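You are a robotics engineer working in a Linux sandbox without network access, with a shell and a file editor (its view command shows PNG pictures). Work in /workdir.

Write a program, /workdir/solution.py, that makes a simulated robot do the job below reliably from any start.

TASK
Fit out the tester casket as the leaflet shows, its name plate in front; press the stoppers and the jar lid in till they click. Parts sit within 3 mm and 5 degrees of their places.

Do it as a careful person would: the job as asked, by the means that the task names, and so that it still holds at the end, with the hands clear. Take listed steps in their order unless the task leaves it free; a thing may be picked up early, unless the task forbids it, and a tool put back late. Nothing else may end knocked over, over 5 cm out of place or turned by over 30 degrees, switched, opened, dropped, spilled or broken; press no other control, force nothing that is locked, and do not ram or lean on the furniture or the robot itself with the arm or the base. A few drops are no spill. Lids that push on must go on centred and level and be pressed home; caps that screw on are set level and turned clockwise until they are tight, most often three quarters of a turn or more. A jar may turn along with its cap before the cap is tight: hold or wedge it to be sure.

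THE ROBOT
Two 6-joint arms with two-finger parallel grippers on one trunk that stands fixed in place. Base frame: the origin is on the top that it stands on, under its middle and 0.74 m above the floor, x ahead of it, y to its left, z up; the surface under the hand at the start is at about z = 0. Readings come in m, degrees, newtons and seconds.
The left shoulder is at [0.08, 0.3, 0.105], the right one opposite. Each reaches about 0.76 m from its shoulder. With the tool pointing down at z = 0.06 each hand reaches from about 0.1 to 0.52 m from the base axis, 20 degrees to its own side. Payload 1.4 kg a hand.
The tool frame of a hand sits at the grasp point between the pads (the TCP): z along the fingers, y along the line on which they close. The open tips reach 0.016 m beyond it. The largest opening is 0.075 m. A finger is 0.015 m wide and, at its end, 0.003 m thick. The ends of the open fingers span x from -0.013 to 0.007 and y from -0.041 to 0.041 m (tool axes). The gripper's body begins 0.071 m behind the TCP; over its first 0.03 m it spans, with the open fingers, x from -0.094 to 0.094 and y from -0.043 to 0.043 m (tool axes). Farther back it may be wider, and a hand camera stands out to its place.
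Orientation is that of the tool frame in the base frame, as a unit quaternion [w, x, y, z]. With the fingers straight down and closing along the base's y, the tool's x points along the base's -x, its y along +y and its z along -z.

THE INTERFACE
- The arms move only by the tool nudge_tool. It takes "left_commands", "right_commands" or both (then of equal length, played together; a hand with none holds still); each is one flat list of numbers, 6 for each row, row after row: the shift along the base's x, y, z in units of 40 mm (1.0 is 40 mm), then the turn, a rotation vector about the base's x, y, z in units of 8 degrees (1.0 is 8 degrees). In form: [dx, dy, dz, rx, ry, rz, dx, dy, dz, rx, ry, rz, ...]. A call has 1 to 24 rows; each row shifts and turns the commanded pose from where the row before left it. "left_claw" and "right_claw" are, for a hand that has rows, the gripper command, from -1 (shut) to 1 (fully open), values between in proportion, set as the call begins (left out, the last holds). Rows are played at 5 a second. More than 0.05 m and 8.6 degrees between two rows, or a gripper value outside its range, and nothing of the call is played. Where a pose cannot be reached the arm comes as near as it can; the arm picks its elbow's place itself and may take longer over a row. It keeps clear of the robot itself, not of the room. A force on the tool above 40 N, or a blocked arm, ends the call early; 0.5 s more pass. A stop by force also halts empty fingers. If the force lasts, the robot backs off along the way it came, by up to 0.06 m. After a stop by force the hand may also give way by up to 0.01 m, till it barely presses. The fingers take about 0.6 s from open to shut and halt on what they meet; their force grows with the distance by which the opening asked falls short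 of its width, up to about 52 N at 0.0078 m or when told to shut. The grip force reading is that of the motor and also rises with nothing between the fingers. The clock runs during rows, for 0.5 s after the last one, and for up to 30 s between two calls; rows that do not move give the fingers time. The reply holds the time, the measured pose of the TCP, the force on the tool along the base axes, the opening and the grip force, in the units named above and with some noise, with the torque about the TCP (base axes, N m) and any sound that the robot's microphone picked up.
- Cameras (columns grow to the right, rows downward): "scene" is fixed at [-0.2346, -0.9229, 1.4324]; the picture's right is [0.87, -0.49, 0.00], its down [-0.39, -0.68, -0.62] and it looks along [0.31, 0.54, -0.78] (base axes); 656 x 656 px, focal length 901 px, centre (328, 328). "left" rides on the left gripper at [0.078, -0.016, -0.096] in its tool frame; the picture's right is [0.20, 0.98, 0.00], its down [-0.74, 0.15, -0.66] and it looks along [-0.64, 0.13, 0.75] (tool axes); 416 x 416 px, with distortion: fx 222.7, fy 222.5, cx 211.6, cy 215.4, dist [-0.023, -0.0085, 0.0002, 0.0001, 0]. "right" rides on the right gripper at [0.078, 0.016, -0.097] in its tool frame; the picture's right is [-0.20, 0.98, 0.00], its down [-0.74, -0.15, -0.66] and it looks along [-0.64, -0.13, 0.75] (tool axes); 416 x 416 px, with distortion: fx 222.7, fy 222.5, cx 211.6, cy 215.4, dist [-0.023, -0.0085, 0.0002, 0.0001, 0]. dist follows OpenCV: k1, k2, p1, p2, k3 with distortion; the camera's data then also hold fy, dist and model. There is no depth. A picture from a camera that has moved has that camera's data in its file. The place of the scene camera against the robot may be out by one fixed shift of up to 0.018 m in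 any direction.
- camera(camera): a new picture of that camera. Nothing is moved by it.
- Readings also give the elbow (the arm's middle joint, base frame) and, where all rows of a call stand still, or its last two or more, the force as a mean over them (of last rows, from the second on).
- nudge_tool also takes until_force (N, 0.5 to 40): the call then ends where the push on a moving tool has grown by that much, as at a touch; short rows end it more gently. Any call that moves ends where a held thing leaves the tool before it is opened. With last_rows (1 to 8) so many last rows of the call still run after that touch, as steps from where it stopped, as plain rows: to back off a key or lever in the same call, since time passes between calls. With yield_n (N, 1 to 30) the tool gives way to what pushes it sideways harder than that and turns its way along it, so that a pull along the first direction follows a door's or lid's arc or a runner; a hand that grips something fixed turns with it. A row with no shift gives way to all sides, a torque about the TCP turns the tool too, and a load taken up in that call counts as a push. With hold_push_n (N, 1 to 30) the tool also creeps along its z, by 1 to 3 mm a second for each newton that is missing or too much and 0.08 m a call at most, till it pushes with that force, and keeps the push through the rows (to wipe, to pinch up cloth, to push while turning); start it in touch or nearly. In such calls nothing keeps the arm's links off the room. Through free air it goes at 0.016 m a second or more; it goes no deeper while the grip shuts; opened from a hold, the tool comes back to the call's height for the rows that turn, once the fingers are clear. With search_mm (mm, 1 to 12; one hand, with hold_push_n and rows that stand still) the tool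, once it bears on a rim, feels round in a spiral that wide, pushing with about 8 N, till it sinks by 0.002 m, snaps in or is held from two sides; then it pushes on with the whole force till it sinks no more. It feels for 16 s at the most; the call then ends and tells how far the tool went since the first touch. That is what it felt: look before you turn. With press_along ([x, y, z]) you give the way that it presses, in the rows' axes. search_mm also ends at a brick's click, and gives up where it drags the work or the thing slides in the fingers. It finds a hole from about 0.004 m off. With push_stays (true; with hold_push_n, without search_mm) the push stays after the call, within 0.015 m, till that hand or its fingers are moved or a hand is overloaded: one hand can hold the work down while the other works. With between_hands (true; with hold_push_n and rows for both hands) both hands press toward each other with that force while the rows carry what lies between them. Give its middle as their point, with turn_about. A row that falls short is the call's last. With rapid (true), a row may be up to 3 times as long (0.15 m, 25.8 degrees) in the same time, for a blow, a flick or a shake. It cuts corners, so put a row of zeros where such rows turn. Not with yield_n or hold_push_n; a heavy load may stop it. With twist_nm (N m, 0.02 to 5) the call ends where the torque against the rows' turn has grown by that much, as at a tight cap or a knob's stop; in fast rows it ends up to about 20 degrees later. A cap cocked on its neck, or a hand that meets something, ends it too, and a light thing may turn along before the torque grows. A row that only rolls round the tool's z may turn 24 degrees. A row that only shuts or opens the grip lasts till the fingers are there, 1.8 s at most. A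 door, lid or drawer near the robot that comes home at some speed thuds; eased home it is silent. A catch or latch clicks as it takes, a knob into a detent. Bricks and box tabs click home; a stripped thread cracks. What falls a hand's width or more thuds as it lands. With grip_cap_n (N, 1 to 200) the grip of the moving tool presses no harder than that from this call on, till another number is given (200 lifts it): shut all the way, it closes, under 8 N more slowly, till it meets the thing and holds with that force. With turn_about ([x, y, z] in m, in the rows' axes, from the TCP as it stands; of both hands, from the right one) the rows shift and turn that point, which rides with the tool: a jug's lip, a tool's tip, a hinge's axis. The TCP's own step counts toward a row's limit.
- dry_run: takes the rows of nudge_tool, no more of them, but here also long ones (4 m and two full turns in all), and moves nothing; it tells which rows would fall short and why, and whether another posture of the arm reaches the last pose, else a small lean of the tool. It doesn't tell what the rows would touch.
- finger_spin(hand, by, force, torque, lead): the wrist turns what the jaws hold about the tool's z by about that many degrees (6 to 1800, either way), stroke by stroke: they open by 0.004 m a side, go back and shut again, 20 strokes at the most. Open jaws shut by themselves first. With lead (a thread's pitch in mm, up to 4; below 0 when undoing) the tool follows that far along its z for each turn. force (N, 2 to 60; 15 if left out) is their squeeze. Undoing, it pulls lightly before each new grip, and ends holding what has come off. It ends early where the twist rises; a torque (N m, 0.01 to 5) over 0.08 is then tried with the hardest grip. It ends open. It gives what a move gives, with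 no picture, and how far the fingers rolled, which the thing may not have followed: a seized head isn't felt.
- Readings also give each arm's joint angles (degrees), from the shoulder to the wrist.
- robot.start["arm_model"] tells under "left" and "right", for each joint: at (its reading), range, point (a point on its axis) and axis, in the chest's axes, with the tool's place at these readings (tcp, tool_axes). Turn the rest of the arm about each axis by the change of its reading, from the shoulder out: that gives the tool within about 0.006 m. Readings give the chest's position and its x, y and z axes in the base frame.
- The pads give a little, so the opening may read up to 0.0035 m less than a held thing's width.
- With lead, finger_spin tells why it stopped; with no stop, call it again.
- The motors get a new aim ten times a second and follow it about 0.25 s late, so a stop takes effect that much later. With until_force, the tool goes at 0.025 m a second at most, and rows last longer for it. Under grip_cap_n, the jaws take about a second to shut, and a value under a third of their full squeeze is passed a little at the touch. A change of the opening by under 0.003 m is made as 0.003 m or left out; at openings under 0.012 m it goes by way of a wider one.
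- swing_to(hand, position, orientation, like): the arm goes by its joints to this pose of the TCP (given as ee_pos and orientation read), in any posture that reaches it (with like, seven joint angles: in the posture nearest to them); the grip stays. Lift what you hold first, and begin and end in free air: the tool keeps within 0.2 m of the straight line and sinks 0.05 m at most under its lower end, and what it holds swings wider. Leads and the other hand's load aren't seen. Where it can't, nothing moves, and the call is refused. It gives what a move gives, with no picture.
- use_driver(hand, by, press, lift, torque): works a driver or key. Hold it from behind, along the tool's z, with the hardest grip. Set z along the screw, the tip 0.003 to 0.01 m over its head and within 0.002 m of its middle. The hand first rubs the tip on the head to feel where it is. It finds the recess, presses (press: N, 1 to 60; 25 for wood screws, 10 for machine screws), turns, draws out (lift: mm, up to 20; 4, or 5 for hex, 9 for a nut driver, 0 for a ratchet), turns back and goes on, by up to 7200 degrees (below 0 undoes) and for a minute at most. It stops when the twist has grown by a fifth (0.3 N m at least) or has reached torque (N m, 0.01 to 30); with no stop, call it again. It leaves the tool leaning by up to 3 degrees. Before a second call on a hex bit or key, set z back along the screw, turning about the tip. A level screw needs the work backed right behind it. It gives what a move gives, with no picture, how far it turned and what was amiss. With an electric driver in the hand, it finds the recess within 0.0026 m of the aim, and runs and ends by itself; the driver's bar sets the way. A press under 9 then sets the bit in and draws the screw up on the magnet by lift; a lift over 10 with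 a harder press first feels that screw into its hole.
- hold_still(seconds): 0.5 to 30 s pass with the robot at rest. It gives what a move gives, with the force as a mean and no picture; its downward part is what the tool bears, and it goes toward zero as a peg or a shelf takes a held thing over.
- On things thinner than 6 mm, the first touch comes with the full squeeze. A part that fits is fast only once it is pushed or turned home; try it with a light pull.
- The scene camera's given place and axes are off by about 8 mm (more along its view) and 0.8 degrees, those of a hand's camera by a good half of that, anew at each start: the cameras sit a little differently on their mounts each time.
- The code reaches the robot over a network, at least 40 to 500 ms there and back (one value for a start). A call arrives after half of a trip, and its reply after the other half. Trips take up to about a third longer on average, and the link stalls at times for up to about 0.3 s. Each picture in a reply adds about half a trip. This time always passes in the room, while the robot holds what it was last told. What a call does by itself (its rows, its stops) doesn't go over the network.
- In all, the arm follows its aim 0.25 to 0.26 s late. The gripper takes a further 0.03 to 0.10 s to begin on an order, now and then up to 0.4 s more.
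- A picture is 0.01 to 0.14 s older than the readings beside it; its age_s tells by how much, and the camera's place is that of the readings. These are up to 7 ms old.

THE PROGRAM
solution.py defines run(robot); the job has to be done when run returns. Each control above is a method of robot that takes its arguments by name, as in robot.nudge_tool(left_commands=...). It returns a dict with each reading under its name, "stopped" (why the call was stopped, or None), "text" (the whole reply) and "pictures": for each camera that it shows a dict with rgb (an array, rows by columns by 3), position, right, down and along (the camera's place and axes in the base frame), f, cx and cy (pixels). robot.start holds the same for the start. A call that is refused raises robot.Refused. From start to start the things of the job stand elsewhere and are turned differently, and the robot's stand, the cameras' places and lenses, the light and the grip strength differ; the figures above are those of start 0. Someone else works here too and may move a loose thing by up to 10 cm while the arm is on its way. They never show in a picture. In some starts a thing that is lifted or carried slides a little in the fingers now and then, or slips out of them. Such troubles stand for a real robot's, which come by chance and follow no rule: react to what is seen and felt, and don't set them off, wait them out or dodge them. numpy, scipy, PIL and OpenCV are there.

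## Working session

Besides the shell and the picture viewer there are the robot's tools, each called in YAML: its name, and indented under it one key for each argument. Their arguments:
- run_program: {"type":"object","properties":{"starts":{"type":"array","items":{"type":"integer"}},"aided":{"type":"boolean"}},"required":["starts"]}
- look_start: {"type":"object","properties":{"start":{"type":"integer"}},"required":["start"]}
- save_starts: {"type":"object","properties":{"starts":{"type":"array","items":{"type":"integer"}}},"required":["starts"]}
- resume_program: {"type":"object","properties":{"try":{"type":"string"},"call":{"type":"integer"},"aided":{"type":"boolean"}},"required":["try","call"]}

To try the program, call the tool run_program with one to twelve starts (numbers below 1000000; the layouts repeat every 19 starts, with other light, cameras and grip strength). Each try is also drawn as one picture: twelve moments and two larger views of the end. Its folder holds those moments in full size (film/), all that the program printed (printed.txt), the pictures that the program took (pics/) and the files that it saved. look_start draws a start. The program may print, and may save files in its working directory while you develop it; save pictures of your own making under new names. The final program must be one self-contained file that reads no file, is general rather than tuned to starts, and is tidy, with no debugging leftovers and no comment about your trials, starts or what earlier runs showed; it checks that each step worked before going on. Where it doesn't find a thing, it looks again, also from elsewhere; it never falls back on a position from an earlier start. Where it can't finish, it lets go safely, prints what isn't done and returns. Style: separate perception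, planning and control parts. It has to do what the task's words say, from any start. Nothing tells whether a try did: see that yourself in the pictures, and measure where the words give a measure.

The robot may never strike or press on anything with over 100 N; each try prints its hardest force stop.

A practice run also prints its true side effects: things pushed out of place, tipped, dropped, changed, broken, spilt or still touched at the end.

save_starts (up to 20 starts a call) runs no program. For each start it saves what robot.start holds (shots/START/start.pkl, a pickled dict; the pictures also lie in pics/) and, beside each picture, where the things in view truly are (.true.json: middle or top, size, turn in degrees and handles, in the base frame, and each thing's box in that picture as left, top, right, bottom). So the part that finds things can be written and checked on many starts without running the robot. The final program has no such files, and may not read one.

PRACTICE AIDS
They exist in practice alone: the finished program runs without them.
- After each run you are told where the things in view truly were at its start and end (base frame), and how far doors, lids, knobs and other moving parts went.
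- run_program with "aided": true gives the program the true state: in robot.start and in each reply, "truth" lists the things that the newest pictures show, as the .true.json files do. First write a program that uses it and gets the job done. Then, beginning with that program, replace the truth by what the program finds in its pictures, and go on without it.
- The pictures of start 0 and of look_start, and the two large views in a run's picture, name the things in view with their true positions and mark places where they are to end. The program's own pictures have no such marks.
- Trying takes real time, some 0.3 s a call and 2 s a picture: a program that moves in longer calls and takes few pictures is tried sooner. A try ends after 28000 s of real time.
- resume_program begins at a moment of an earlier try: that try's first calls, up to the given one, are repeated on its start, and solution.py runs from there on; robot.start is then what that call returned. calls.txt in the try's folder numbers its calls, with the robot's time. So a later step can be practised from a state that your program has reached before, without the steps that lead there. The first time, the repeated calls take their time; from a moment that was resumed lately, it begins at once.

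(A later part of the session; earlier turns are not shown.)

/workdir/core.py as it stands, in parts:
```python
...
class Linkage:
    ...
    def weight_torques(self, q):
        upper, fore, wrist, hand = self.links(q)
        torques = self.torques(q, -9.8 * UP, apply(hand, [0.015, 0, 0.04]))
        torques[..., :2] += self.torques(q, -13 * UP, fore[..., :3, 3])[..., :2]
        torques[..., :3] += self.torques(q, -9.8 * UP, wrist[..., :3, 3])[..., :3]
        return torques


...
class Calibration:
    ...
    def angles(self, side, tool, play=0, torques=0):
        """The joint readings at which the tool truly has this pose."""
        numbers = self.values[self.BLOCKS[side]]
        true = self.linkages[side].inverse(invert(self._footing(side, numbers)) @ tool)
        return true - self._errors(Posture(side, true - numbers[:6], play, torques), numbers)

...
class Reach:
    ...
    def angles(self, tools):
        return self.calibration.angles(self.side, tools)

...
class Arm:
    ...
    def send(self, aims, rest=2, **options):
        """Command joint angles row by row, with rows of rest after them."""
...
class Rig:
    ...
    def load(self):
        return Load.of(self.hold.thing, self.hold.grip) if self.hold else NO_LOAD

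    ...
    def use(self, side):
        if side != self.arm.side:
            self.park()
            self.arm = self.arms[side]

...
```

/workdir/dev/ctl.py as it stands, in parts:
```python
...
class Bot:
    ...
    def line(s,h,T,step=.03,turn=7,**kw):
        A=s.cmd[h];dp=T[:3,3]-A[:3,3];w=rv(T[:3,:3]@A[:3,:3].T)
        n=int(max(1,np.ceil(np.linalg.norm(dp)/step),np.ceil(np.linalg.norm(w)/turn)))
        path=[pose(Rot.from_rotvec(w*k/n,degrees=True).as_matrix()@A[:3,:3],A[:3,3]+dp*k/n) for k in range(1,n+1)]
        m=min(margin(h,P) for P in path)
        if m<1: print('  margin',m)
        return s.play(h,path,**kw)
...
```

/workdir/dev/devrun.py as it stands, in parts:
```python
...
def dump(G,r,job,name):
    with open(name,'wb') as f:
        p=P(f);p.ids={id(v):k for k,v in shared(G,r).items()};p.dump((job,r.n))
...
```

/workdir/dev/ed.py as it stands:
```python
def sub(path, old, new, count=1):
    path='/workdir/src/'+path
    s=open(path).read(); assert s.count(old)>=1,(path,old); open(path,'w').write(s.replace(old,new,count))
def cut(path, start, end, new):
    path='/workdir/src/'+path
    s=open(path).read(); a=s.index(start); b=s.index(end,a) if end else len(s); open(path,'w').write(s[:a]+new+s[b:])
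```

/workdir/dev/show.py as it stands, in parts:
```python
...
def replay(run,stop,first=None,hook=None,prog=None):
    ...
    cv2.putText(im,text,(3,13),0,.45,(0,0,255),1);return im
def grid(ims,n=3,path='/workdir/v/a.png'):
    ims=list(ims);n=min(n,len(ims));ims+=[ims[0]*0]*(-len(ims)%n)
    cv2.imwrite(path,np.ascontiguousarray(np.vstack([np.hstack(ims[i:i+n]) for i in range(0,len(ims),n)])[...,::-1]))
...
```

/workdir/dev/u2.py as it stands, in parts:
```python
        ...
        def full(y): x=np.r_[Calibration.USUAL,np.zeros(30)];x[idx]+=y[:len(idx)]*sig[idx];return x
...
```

```bash
cd /workdir && awk '/STEP funnel/,0' runs/018_start8/log.txt | grep -v "measure casket" | cut -c1-125 | sed -n '1,22p'; echo ...; awk '/STEP stopper of the white/,0' runs/018_start8/log.txt | grep -v "measure casket" | cut -c1-125 | sed -n '1,200p'
```

```text
269 STEP funnel (t 551 cpu 29)
269 plan funnel left 0.93 True tilt 30.00 [0.585 0.282] [0.190 -0.063]
273 measure funnel 0.76 133 [0.4 0.0 -1.1] [-0.033 -0.022 0.000] |T [0.585 0.282 0.028] 167 0
278 took funnel [-0.6 0.5 0.3 -0.0 -0.2 0.1] 5.60
282 grip funnel 0.97 0.99 90 [-0.2 0.1 1.1 0.1 0.1 -0.2] |T [0.190 -0.061 0.086] 32 1
286 over [-1.1 -2.2 0.7]
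287 entered [-0.5 -2.2 -1.6]
292 over [-1.4 -0.6 2.1]
293 entered [0.1 -0.5 -1.7]
298 over [1.4 -0.2 3.5]
299 entered [1.4 -0.9 -9.9]
300 seated [1.0 -1.6 0.2]
304 measure funnel 0.90 79 [-0.218 0.501 0.297] [0.001 0.092 -0.000] |T [0.189 -0.064 0.038] 34 0
304 in funnel [-0.9 -2.1 0.3] |T [0.189 -0.064 0.038] 34 0
304 STEP jar (t 614 cpu 31)
304 plan jar left 0.56 True tilt 0.00 [0.426 0.311] [0.234 -0.064]
308 measure jar 0.91 205 [-0.6 2.8 -0.6] [0.082 0.122 -0.010] |T [0.425 0.312 0.028] 38 0
315 took jar [-0.4 0.9 0.9 -0.2 -0.1 -0.0] 34.00
319 grip jar 0.87 0.88 137 [-0.5 -0.2 0.9 -0.0 -0.1 0.0] |T [0.230 -0.065 0.091] -21 1
323 over [0.0 0.8 2.4]
324 entered [0.2 1.1 -11.0]
325 seated [1.1 0.8 -0.4]
...
477 STEP stopper of the white decanter (t 930 cpu 42)
477 plan stopper right 2.15 True tilt 45.00 [0.248 -0.284] [0.189 -0.021]
481 measure stopper 0.83 69 [-0.2 -4.6 0.8] [-3.6 0.0 -0.0] |T 
486 took stopper [0.2 0.7 -0.2 0.1 -0.0 0.2] 16.00
491 grip stopper 0.74 0.88 19 [-1.0 -0.5 -0.7 0.0 -0.1 0.0] |T 
491 measure white decanter 0.76 67 [0.4 -0.4 0.9] [-0.134 0.440 -0.223] |T [0.190 -0.023 0.042] -90 0
495 over [-0.4 -0.5 3.4]
496 entered [-2.8 0.6 -0.1]
500 over [-0.4 0.3 2.7]
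501 entered [-2.8 0.8 0.2]
506 over [0.5 -0.3 3.1]
507 entered [-2.6 -0.5 0.3]
510 over [-1.7 0.0 2.8]
511 entered [-4.0 0.5 -0.0]
513 over [-0.1 1.9 3.3]
514 entered [-3.6 1.2 0.2]
519 over [-0.5 -2.5 2.5]
520 entered [-3.0 -0.7 -0.0]
525 over [1.0 0.5 2.4]
526 entered [-1.2 1.9 -2.4]
530 measure stopper 0.86 51 [-1.7 -0.9 -0.2] [0.257 0.043 0.001] |T 
530 in stopper of the white decanter [0.6 -1.1 8.4]
530 regrip right 0.63 0.00
534 measure stopper 0.77 62 [-0.4 1.5 0.2] [-0.2 -0.1 4.2] |T 
541 took stopper [-0.6 0.1 0.5 -0.1 -0.1 0.1] 16.00
542 press 3 [0.1 0.8 4.4] [-0.8 -0.1 7.1] 
543 press 6 [0.5 0.4 3.6] [-1.9 -1.8 11.4] 
544 press 9 [0.4 0.2 2.9] [-0.7 -2.7 13.0] 
545 press 12 [-0.073 0.197 0.228] [-0.2 -0.5 14.1] snap
547 pressed [1.3 0.3 0.1]
551 measure stopper 0.63 60 [1.3 -1.0 -1.1] [0.006 -0.267 0.001] |T 
551 in stopper of the white decanter [1.1 -1.1 -1.0]
551 STEP stopper of the yellow decanter (t 1061 cpu 49)
551 plan stopper right 5.64 False tilt 75.00 [0.191 -0.253] [0.244 -0.271]
555 measure stopper 0.78 86 [4.9 -0.3 -0.5] [-1.2 -0.0 0.0] |T 
562 took stopper [1.3 0.3 1.0 0.0 0.2 -0.1] 16.20
566 grip stopper 0.94 0.94 48 [0.6 0.2 -0.4 0.0 0.1 -0.1] |T 
568 set down stopper [-4.6 -1.9 -1.4]
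571 plan stopper left 2.69 True tilt 45.00 [0.239 -0.272] [0.188 0.020]
577 measure stopper 0.83 66 [4.5 4.4 1.0] [1.2 0.0 0.0] |T 
583 took stopper [0.5 0.0 0.1 -0.1 0.1 0.1] 15.70
587 grip stopper 0.82 0.95 17 [1.8 0.4 -0.2 -0.0 -0.1 -0.0] |T 
587 measure yellow decanter 0.95 63 [-0.263 0.232 0.240] [-0.2 0.0 -1.2] |T [0.189 0.019 0.042] -91 0
591 over [-0.263 0.769 -0.031]
592 entered [-0.5 -1.7 -5.7]
596 measure stopper 0.88 51 [-0.1 0.9 0.7] [0.016 0.089 -0.001] |T 
596 in stopper of the yellow decanter [0.7 -0.7 6.0]
596 regrip left 0.77 0.00
599 measure stopper 0.85 59 [-0.8 -1.9 -1.0] [0.0 -0.1 3.6] |T 
606 took stopper [-0.0 0.2 2.5 0.1 -0.1 -0.0] 15.80
607 press 3 [-0.1 -0.2 1.3] [1.5 -1.4 9.6] 
608 press 6 [-0.7 -0.2 1.0] [1.2 -0.1 10.7] 
609 press 9 [-1.5 0.6 0.8] [-1.2 0.3 12.4] 
610 press 12 [-1.8 0.9 -0.7] [-1.8 1.5 11.1] 
611 press 15 [-1.7 1.4 -0.7] [-1.9 0.9 12.9] 
612 press 18 [-2.6 2.2 -0.3] [-0.7 1.5 15.5] 
613 press 21 [-2.8 1.9 -0.6] [-1.1 1.5 20.1] 
614 press 24 [-3.0 4.0 -1.9] [-0.4 0.9 22.3] 
615 press 27 [-3.0 5.0 -4.1] [-2.1 0.7 22.4] 
616 press 30 [-3.5 5.5 -4.1] [-0.3 -2.3 25.0] 
618 pressed [-0.5 -0.3 -1.2]
622 measure stopper 0.70 44 [0.7 2.8 0.3] [-0.145 0.138 -0.003] |T 
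622 in stopper of the yellow decanter [0.4 -0.4 -0.9]
622 STEP stopper of the purple decanter (t 1191 cpu 56)
622 plan stopper left 4.97 False tilt 75.00 [0.172 0.140] [0.187 0.162]
625 measure stopper 0.88 75 [-6.3 -1.9 1.4] [-0.656 0.008 -0.003] |T 
632 took stopper [1.7 -0.4 1.1 0.2 0.4 0.1] 15.80
636 grip stopper 0.81 0.78 32 [1.8 -0.2 -0.4 0.0 -0.3 0.2] |T [0.188 0.178 0.035] 170 90;[0.189 0.017 0.081] 90 1
638 set down stopper [-1.0 -0.0 -0.8]
641 plan stopper left 2.19 True tilt 45.00 [0.186 0.162] [0.190 0.061]
643 measure stopper 0.85 66 [0.5 4.5 0.3] [1.8 0.1 0.0] |T [0.189 0.017 0.081] 90 1
650 took stopper [0.1 0.8 0.5 -0.1 0.0 0.1] 15.80
655 grip stopper 0.77 0.86 13 [-0.1 0.3 0.0 -0.0 0.0 -0.0] |T [0.189 0.059 0.104] 13 1
655 measure purple decanter 0.94 62 [-0.4 0.3 1.5] [0.324 0.138 0.747] |T [0.190 0.062 0.042] 89 0
659 over [-0.539 0.206 -0.044]
660 entered [-2.7 -1.5 -3.0]
664 measure stopper 0.90 51 [0.1 2.0 -0.6] [-0.022 0.236 -0.006] |T [0.189 0.059 0.087] 14 2
664 in stopper of the purple decanter [-0.0 -1.1 7.4]
664 regrip left 0.66 0.00
668 measure stopper 0.70 61 [0.696 0.423 0.610] [0.1 -0.3 -1.6] |T [0.189 0.059 0.087] 14 2
675 took stopper [-0.6 0.6 1.1 -0.1 -0.1 -0.1] 15.80
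676 press 3 [0.2 1.8 4.2] [-0.1 -2.6 12.5] 
677 press 6 [0.0 1.8 3.7] [-1.5 1.1 13.3] 
678 press 9 [-0.3 1.8 3.1] [-1.6 2.0 15.6] 
679 press 12 [-0.7 1.7 -0.4] [0.5 0.2 17.4] snap
681 pressed [0.7 1.8 -0.4]
685 measure stopper 0.79 47 [-0.1 1.3 -1.2] [-0.158 -0.009 -0.001] |T [0.189 0.059 0.079] 13 0
685 in stopper of the purple decanter [0.7 -1.3 -1.6]
685 STEP stopper of the blue decanter (t 1308 cpu 65)
685 plan stopper left 3.37 True tilt 45.00 [0.216 -0.186] [0.231 -0.021]
688 measure stopper 0.83 47 [-0.8 -3.3 -0.8] [-1.8 -0.0 0.0] |T [0.189 0.059 0.079] 13 0;[0.189 0.017 0.081] 90 1
695 took stopper [0.5 -0.2 1.3 0.3 -0.0 -0.1] 16.00
700 grip stopper 0.69 0.93 15 [-0.6 0.0 1.9 -0.0 2.7 -0.1] |T [0.189 0.059 0.079] 13 0
700 measure blue decanter 0.95 61 [-0.8 -1.0 0.1] [-0.5 0.3 -1.0] |T [0.231 -0.023 0.042] 88 0
704 over [-0.5 1.3 -1.8]
705 entered [-0.1 -0.7 -4.8]
709 measure stopper 0.73 51 [-0.5 1.4 -0.4] [-0.369 -0.098 0.001] |T [0.189 0.059 0.079] 13 0
709 in stopper of the blue decanter [-0.8 -0.2 5.8]
709 regrip right 0.85 0.00
713 measure stopper 0.76 59 [0.9 1.0 0.9] [0.156 -0.076 0.014] |T [0.189 0.059 0.079] 13 0
720 took stopper [1.2 0.2 -0.7 -0.3 0.1 -0.0] 16.00
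721 press 3 [-0.3 -0.3 2.5] [2.0 2.4 10.2] 
722 press 6 [0.1 -0.2 1.9] [0.6 0.2 10.0] 
723 press 9 [-0.5 -0.1 1.8] [0.6 0.1 13.2] 
724 press 12 [-0.9 0.0 1.3] [-0.9 1.5 17.2] 
725 press 15 [-1.1 -0.1 1.6] [-2.1 -2.2 14.5] 
726 press 18 [-1.1 0.0 -2.6] [-0.8 -0.8 19.6] snap
728 pressed [-1.2 -1.3 -2.8]
732 measure stopper 0.81 48 [1.0 -0.5 0.2] [-0.114 -0.036 -0.000] |T [0.189 0.059 0.079] 13 0
732 in stopper of the blue decanter [-1.2 -0.1 -2.7]
732 STEP stopper of the green decanter (t 1393 cpu 72)
732 plan stopper right 3.42 True tilt 45.00 [0.187 -0.198] [0.231 0.020]
736 measure stopper 0.79 66 [6.2 1.4 -0.7] [-4.9 0.1 -0.0] |T [0.189 0.059 0.079] 13 0
743 took stopper [1.5 2.4 1.4 -0.4 -0.0 0.1] 15.80
748 grip stopper 0.88 0.82 17 [-0.2 0.1 0.4 0.0 0.1 0.0] |T [0.230 0.019 0.110] -20 1;[0.189 0.059 0.079] 13 0
748 measure green decanter 0.76 67 [-0.465 0.618 -0.007] [0.137 0.044 -0.260] |T [0.231 0.019 0.042] -91 0
752 over [-0.5 -0.4 1.1]
753 entered [-1.5 0.3 -4.0]
757 measure stopper 0.65 51 [3.1 0.1 -0.1] [-0.112 0.198 0.000] |T [0.233 0.020 0.087] -21 3;[0.189 0.059 0.079] 13 0
757 in stopper of the green decanter [-1.3 1.9 6.9]
757 regrip left 0.76 0.00
761 measure stopper 0.88 60 [0.4 1.0 -0.4] [0.1 -0.2 5.2] |T [0.233 0.020 0.087] -21 3;[0.189 0.059 0.079] 13 0
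768 took stopper [-0.0 2.7 4.8 -0.2 0.0 -0.1] 15.80
769 press 3 [-0.4 0.4 1.6] [0.4 -1.1 9.3] 
770 press 6 [-0.8 0.6 1.7] [-3.2 3.3 6.8] 
771 press 9 [-1.3 0.8 2.0] [-1.1 2.1 10.6] 
772 press 12 [-2.4 1.3 1.0] [-1.9 0.2 14.7] 
773 press 15 [-2.6 1.4 1.2] [-0.9 -0.3 17.1] 
774 press 18 [-3.1 1.4 1.3] [-3.1 1.3 18.9] 
775 press 21 [-3.7 2.5 0.2] [-2.2 1.1 22.7] 
776 press 24 [-3.5 4.3 -2.6] [-1.9 0.3 23.1] 
777 press 27 [-4.3 4.8 -2.0] [0.3 -1.2 26.2] 
778 press 30 [-4.8 5.5 -1.9] [1.2 -1.7 28.0] 
780 pressed [-1.2 0.9 1.1]
784 measure stopper 0.89 61 [0.763 -0.404 0.404] [0.268 -0.134 -0.000] |T [0.232 0.020 0.081] -21 2;[0.189 0.059 0.079] 14 0
784 in stopper of the green decanter [-1.6 1.6 1.5]
784 STEP stopper of the red decanter (t 1490 cpu 79)
784 plan stopper right 3.49 True tilt 45.00 [0.256 -0.413] [0.232 0.059]
787 measure stopper 0.85 67 [-0.9 -4.4 -1.3] [-1.9 0.1 -0.0] |T [0.232 0.020 0.081] -21 2;[0.189 0.059 0.079] 14 0
794 took stopper [2.1 -2.5 -0.1 0.4 0.3 -0.1] 15.70
798 grip stopper 0.75 0.77 16 [0.1 0.4 0.0 0.0 -0.0 0.0] |T [0.232 0.020 0.081] -21 2;[0.230 0.059 0.112] -17 1;[0.189 0.059 
798 measure red decanter 0.88 82 [-0.8 1.3 0.9] [-0.154 -0.320 0.583] |T [0.231 0.060 0.042] 180 0
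802 over [-0.5 -0.1 1.4]
803 entered [-2.3 -1.1 -5.3]
807 measure stopper 0.71 51 [-3.3 0.6 0.5] [0.249 -0.313 0.002] |T [0.232 0.020 0.081] -21 2;[0.225 0.062 0.090] -16 0;[0.189
807 in stopper of the red decanter [-0.8 -5.8 6.2]
807 regrip left 0.81 0.00
811 measure stopper 0.65 62 [1.7 1.4 -0.2] [-0.136 0.232 0.007] |T [0.232 0.020 0.081] -21 2;[0.225 0.062 0.090] -16 0;[0.189
818 took stopper [1.5 0.7 3.5 -0.0 0.2 0.0] 15.80
819 press 3 [-0.1 0.8 5.2] [3.2 -2.0 13.6] 
820 press 6 [-0.5 0.5 5.2] [1.1 -1.9 16.2] 
821 press 9 [-0.7 0.4 5.2] [1.3 -0.8 19.2] 
822 press 12 [-1.3 0.4 5.2] [1.7 -0.8 21.8] 
823 press 15 [-1.7 -0.0 5.5] [-2.0 2.0 20.7] 
824 press 18 [-3.0 0.7 4.2] [-1.5 -0.3 25.7] 
825 press 21 [-2.8 0.2 2.9] [-0.7 1.8 25.9] 
826 press 24 [-4.0 1.1 1.9] [-0.6 1.4 27.5] 
827 press 27 [-4.5 0.9 1.9] [0.0 1.1 30.1] 
828 press 30 [-5.0 0.7 2.0] [-1.3 1.7 33.4] 
830 pressed [-0.7 -0.2 5.5]
830 TROUBLE the stopper did not click
833 regrip left 0.83 0.00
835 measure stopper 0.72 69 [-4.9 1.7 -0.1] [0.081 -0.015 0.002] |T [0.232 0.020 0.081] -21 1;[0.189 0.059 0.079] 14 0
842 took stopper [0.3 -0.6 1.7 0.2 0.1 -0.0] 0.00
845 TROUBLE the fingers missed the stopper
847 regrip left 0.82 0.00
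849 measure stopper 0.65 69 [-0.9 0.2 -0.1] [-0.071 -0.032 -0.001] |T [0.232 0.020 0.081] -21 1;[0.189 0.059 0.079] 14 0
856 took stopper [1.0 -0.1 2.2 0.0 0.3 0.1] 0.00
859 TROUBLE the fingers missed the stopper
861 regrip left 0.82 0.00
863 measure stopper 0.60 68 [-5.9 -1.0 -0.1] [0.025 0.012 -0.006] |T [0.232 0.020 0.081] -21 1;[0.189 0.059 0.079] 14 0
870 took stopper [0.6 0.1 2.9 -0.1 0.2 -0.1] 0.00
873 TROUBLE the fingers missed the stopper
```

View /workdir/runs/018_start8/film.png

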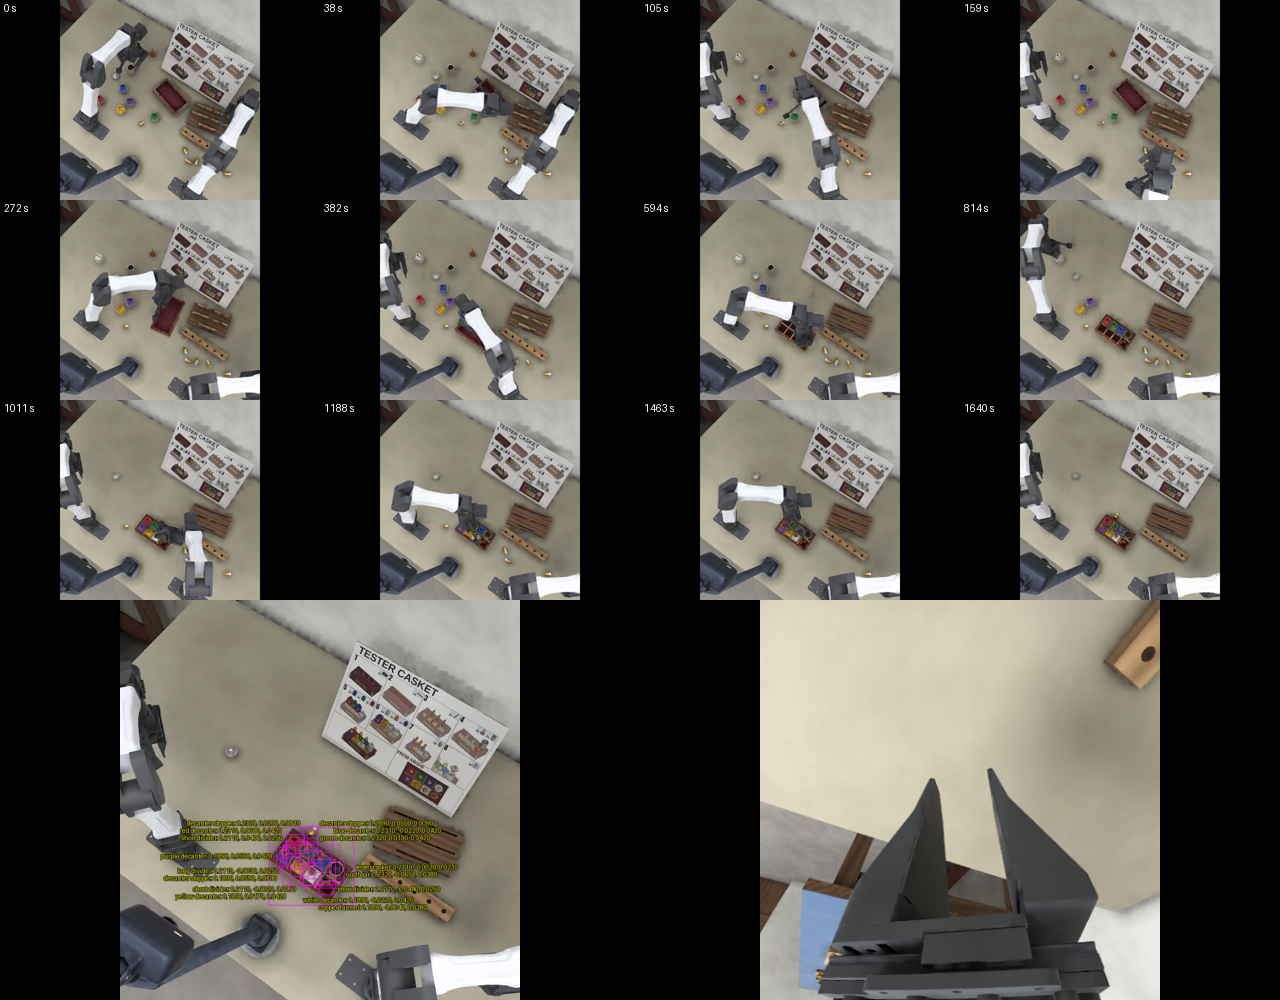

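```bash
cd /workdir && cat > dev/fr.py <<'E'
from show import *
import pickle
rows=[]
def hook(G,r):
    A=G['Arm'];send=A.send
    def s(self,aims,rest=2,**o):
        b=(self.angles.copy(),self.aim.copy());who=[f.name for f in traceback.extract_stack()[-6:-1]]
        send(self,aims,rest,**o);rows.append(dict(n=r.n,side=self.side,q0=b[0],a0=b[1],aims=aims.copy(),q1=self.angles.copy(),force=self.force,who=who,tau=self.linkage.weight_torques(self.angles)))
    A.send=s
run=sys.argv[1]
replay(run,int(sys.argv[2]),1,hook)
pickle.dump(rows,open(f'/workdir/runs/{run}/sends.pkl','wb'))
E
python3 dev/fr.py 018_start8 876; python3 - <<'E'
import pickle,numpy as np
np.set_printoptions(precision=2,suppress=True,linewidth=200,sign=' ',floatmode='fixed')
R=pickle.load(open('/workdir/runs/018_start8/sends.pkl','rb'))
print(len(R))
for r in R:
    if 762<=r['n']<=768 or 492<=r['n']<=496 or 600<=r['n']<=606:
        print(r['n'],r['side'][0],len(r['aims']),'daim',r['aims'][-1]-r['a0'],'dq',r['q1']-r['q0'],'lag',r['aims'][-1]-r['q1'])
E
```

```text
Stopped: the fingers missed the stopper. Not done: stopper of the red decanter, lid of the jar.
701
492 r 2 daim [-0.74  0.86  3.26 -4.75 -1.31  0.61] dq [-0.32  0.97  2.96 -4.57 -0.31 -0.07] lag [-0.62  0.75  0.05  0.08 -0.41  0.75]
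493 r 1 daim [ 0.11 -0.01 -1.26  0.92  0.07  0.00] dq [-0.04  0.19 -0.34  0.64  0.09  0.06] lag [-0.47  0.55 -0.87  0.36 -0.43  0.69]
494 r 1 daim [-0.02 -0.59  0.00 -0.47 -0.08  0.01] dq [ 0.04  0.06 -0.12 -0.22 -0.03  0.01] lag [-0.53 -0.10 -0.75  0.12 -0.49  0.69]
495 r 1 daim [ 0.02 -0.71 -0.00  0.47 -0.00  0.00] dq [ 0.03 -0.48  0.08 -0.01  0.01 -0.03] lag [-0.54 -0.33 -0.84  0.60 -0.50  0.72]
496 r 5 daim [ 0.03  2.19  2.57 -3.11  0.00 -0.02] dq [ 0.02  0.54  1.27 -2.59  1.28 -0.11] lag [-0.53  1.32  0.46  0.08 -1.78  0.81]
600 l 2 daim [-0.74 -0.23  4.24 -2.74  0.07  4.25] dq [-0.79  0.14  3.25 -2.74  0.16  4.34] lag [ 0.11  0.54 -0.42  0.61  0.31 -0.33]
601 l 3 daim [ 0.79  0.31  3.52 -3.81 -0.86 -0.92] dq [ 0.45  0.23  3.49 -3.80 -0.25 -0.30] lag [ 0.44  0.62 -0.40  0.61 -0.30 -0.96]
602 l 1 daim [ 0.01 -0.19 -1.27  0.96  0.66  0.05] dq [ 0.09  0.01 -0.09  0.41  0.16 -0.36] lag [ 0.36  0.41 -1.57  1.16  0.20 -0.55]
603 l 1 daim [ 0.04 -0.28  0.00 -0.01 -0.29 -0.03] dq [ 0.07 -0.07 -0.33  0.04  0.06 -0.07] lag [ 0.33  0.20 -1.25  1.12 -0.16 -0.51]
604 l 1 daim [-0.00  0.09  0.01 -0.00 -0.40 -0.00] dq [ 0.01  0.03 -0.02  0.02 -0.23 -0.01] lag [ 0.31  0.25 -1.22  1.10 -0.33 -0.50]
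605 l 1 daim [ 0.01 -0.08  0.00 -0.00  0.70 -0.00] dq [ 0.00 -0.02 -0.02  0.00  0.23 -0.01] lag [ 0.31  0.19 -1.21  1.09  0.14 -0.50]
606 l 1 daim [ 0.00  0.00  0.00  0.00  0.00  0.00] dq [ 0.09 -0.03  0.04 -0.10 -0.13 -0.08] lag [ 0.23  0.22 -1.24  1.20  0.28 -0.42]
762 l 2 daim [ 0.50 -2.49  5.23 -3.01  1.08  5.32] dq [ 0.30 -1.07  4.27 -2.52  0.50  5.01] lag [ 0.21 -0.56 -0.84  0.83  0.78  0.29]
763 l 3 daim [ 0.10  1.55  3.56 -3.79  0.00 -0.74] dq [-0.16 -0.04  3.70 -3.98  0.27  0.11] lag [ 0.46  1.02 -0.97  1.02  0.50 -0.57]
764 l 1 daim [-0.08  0.00 -1.27  0.96 -0.00 -0.11] dq [-0.05  0.06 -0.12  0.53  0.01 -0.06] lag [ 0.43  0.97 -2.12  1.45  0.49 -0.61]
765 l 1 daim [-0.02  0.00 -0.00  0.00 -0.00 -0.01] dq [ 0.00  0.00  0.00  0.00  0.00  0.00] lag [ 0.41  0.97 -2.12  1.45  0.49 -0.62]
766 l 1 daim [ 0.00  0.00  0.00  0.00  0.00  0.00] dq [ 0.00  0.03 -0.06  0.03 -0.00 -0.00] lag [ 0.41  0.94 -2.07  1.42  0.49 -0.62]
767 l 1 daim [ 0.00  0.00  0.00  0.00  0.00 -0.00] dq [ 0.00  0.00  0.00  0.00  0.00  0.00] lag [ 0.41  0.95 -2.07  1.42  0.49 -0.62]
768 l 1 daim [ 0.00  0.00  0.00  0.00  0.00  0.00] dq [ 0.11  0.08 -0.17  0.08 -0.00 -0.00] lag [ 0.30  0.86 -1.90  1.34  0.49 -0.61]
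```

```bash
cd /workdir && python3 - <<'E'
import pickle,numpy as np
import matplotlib; matplotlib.use('Agg')
import matplotlib.pyplot as plt
R=pickle.load(open('/workdir/runs/018_start8/sends.pkl','rb'))
fig,ax=plt.subplots(6,2,figsize=(12,9))
for r in R:
    A=np.vstack([r['a0'],r['aims']]);d=A[-1]-A[max(-len(A),-4)]
    for j in range(6):
        if abs(d[j])>1.5 and abs(r['force'])<1: ax[j,int(r['side']=='right')].plot(r['n'],r['aims'][-1][j]-r['q1'][j],'r.' if d[j]>0 else 'b.')
for a in ax.ravel(): a.set_ylim(-2,2);a.grid()
plt.tight_layout();plt.savefig('/workdir/v/a.png',dpi=85)
import sys;sys.path.insert(0,'dev');import rec
L=rec.load('018_start8');keys={}
for i,(n,kw,r) in enumerate(L):
    for k in r:
        if k not in L[0][2]: keys.setdefault(k,[]).append(i)
for k,v in keys.items(): print(k,len(v),v[:8],str(L[v[0]][2][k])[:200])
E
```

```text
Traceback (most recent call last):
  File "<stdin>", line 2, in <module>
ModuleNotFoundError: No module named 'matplotlib'
```

View /workdir/v/a.png

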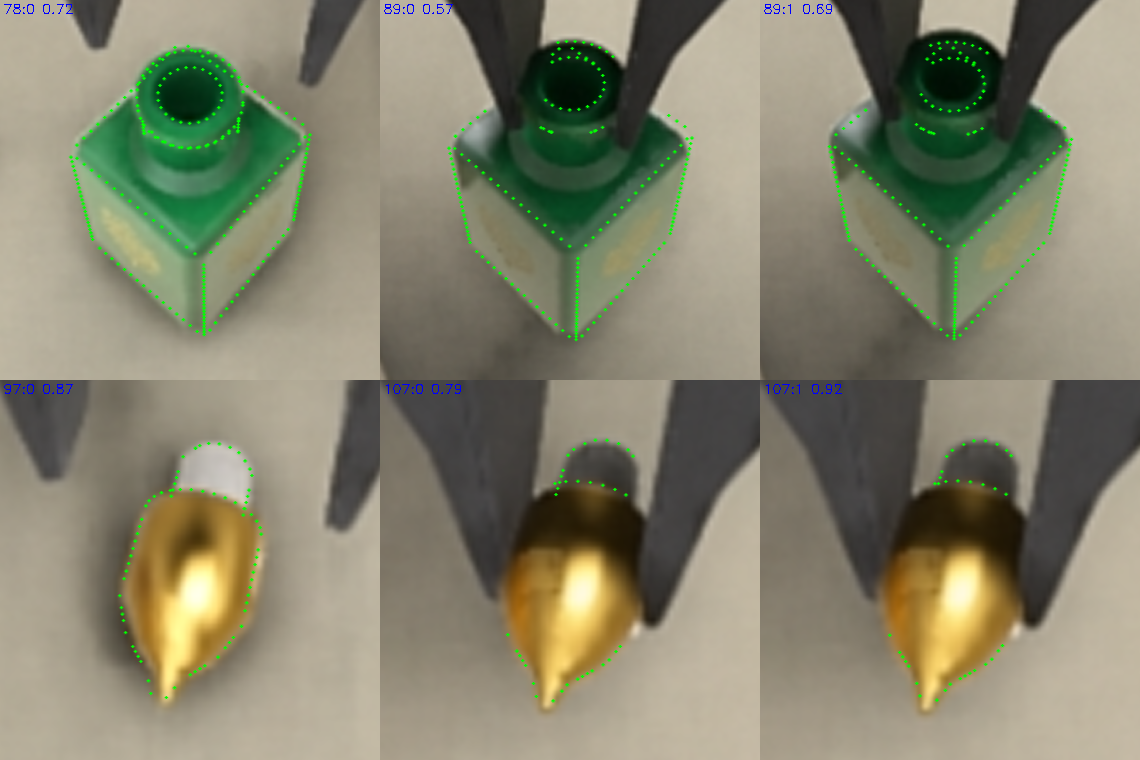

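```bash
cd /workdir && rm -f v/a.png && cat > dev/lagplot.py <<'E'
import pickle,numpy as np,cv2,sys
run=sys.argv[1]
R=pickle.load(open(f'/workdir/runs/{run}/sends.pkl','rb'));N=R[-1]['n']+5
im=np.full((6*130,1100,3),255,np.uint8)
for j in range(6):
    for v in(-1,0,1): cv2.line(im,(0,j*130+65-v*30),(1100,j*130+65-v*30),(200,200,200) if v else (90,90,90))
cv2.line(im,(550,0),(550,800),(0,0,0))
for r in R:
    A=np.vstack([r['a0'],r['aims']]);d=A[-1]-A[max(-len(A),-4)]
    for j in range(6):
        if abs(d[j])>1.5 and abs(r['force'])<1: cv2.circle(im,(int(r['n']/N*550+550*(r['side']=='right')),int(j*130+65-30*(r['aims'][-1][j]-r['q1'][j]))),2,(0,0,255) if d[j]>0 else (255,0,0),-1)
cv2.imwrite('/workdir/v/a.png',im)
sys.path.insert(0,'/workdir/dev');import rec
L=rec.load(run);keys={}
for i,(n,kw,r) in enumerate(L):
    for k in r:
        if k not in L[0][2]: keys.setdefault(k,[]).append(i)
for k,v in keys.items(): print(k,len(v),v[:8],str(L[v[0]][2][k])[:200])
E
python3 dev/lagplot.py 018_start8
```

```text
left_mean force 655 [1, 4, 7, 10, 12, 14, 17, 19] [0.03, -0.17, -0.18]
right_mean force 655 [1, 4, 7, 10, 12, 14, 17, 19] [-0.3, 0.09, 0.16]
taken 120 [2, 3, 5, 8, 11, 13, 15, 18] 
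left joints allow a turn about the tool's z of 475 [4, 6, 7, 9, 10, 12, 14, 16] [180.0, -60.0]
right joints allow a turn about the tool's z of 280 [41, 42, 44, 46, 47, 49, 50, 52] [210.0, -30.0]
heard 3 [545, 679, 726] snap
```

View /workdir/v/a.png

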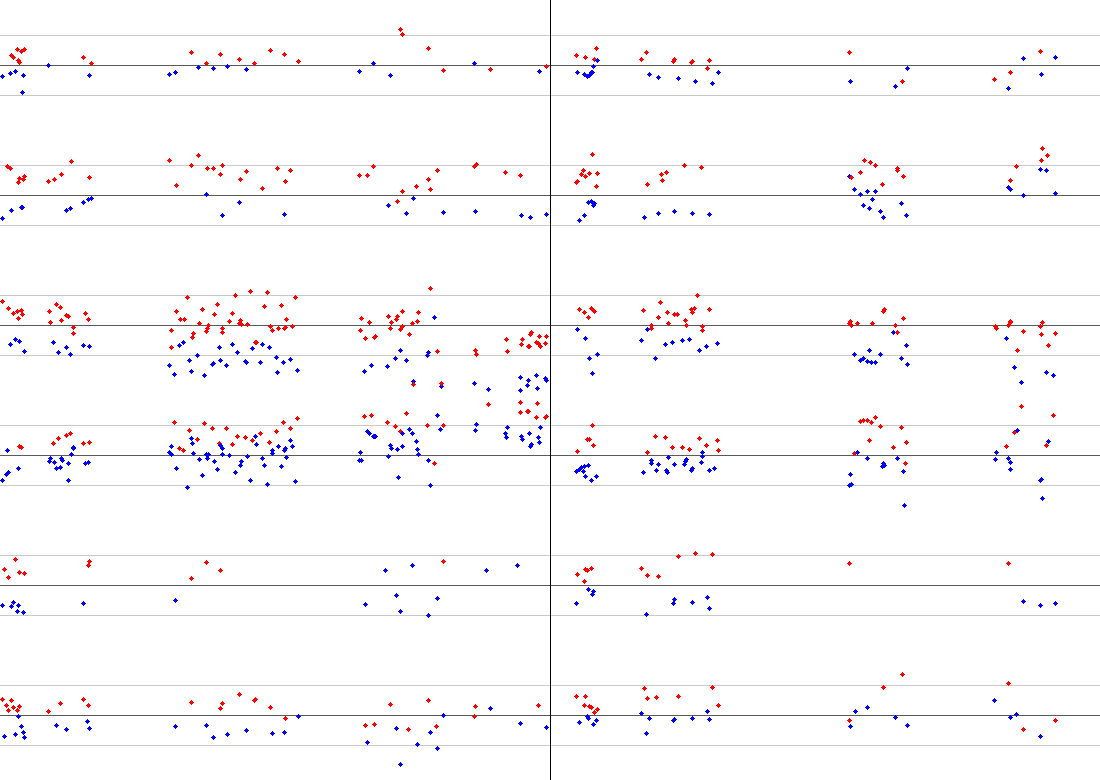

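```bash
cd /workdir && python3 dev/show.py 018_start8 481 491:0 491:3 798:0 798:3 807:1
```

```text
(no output)
```

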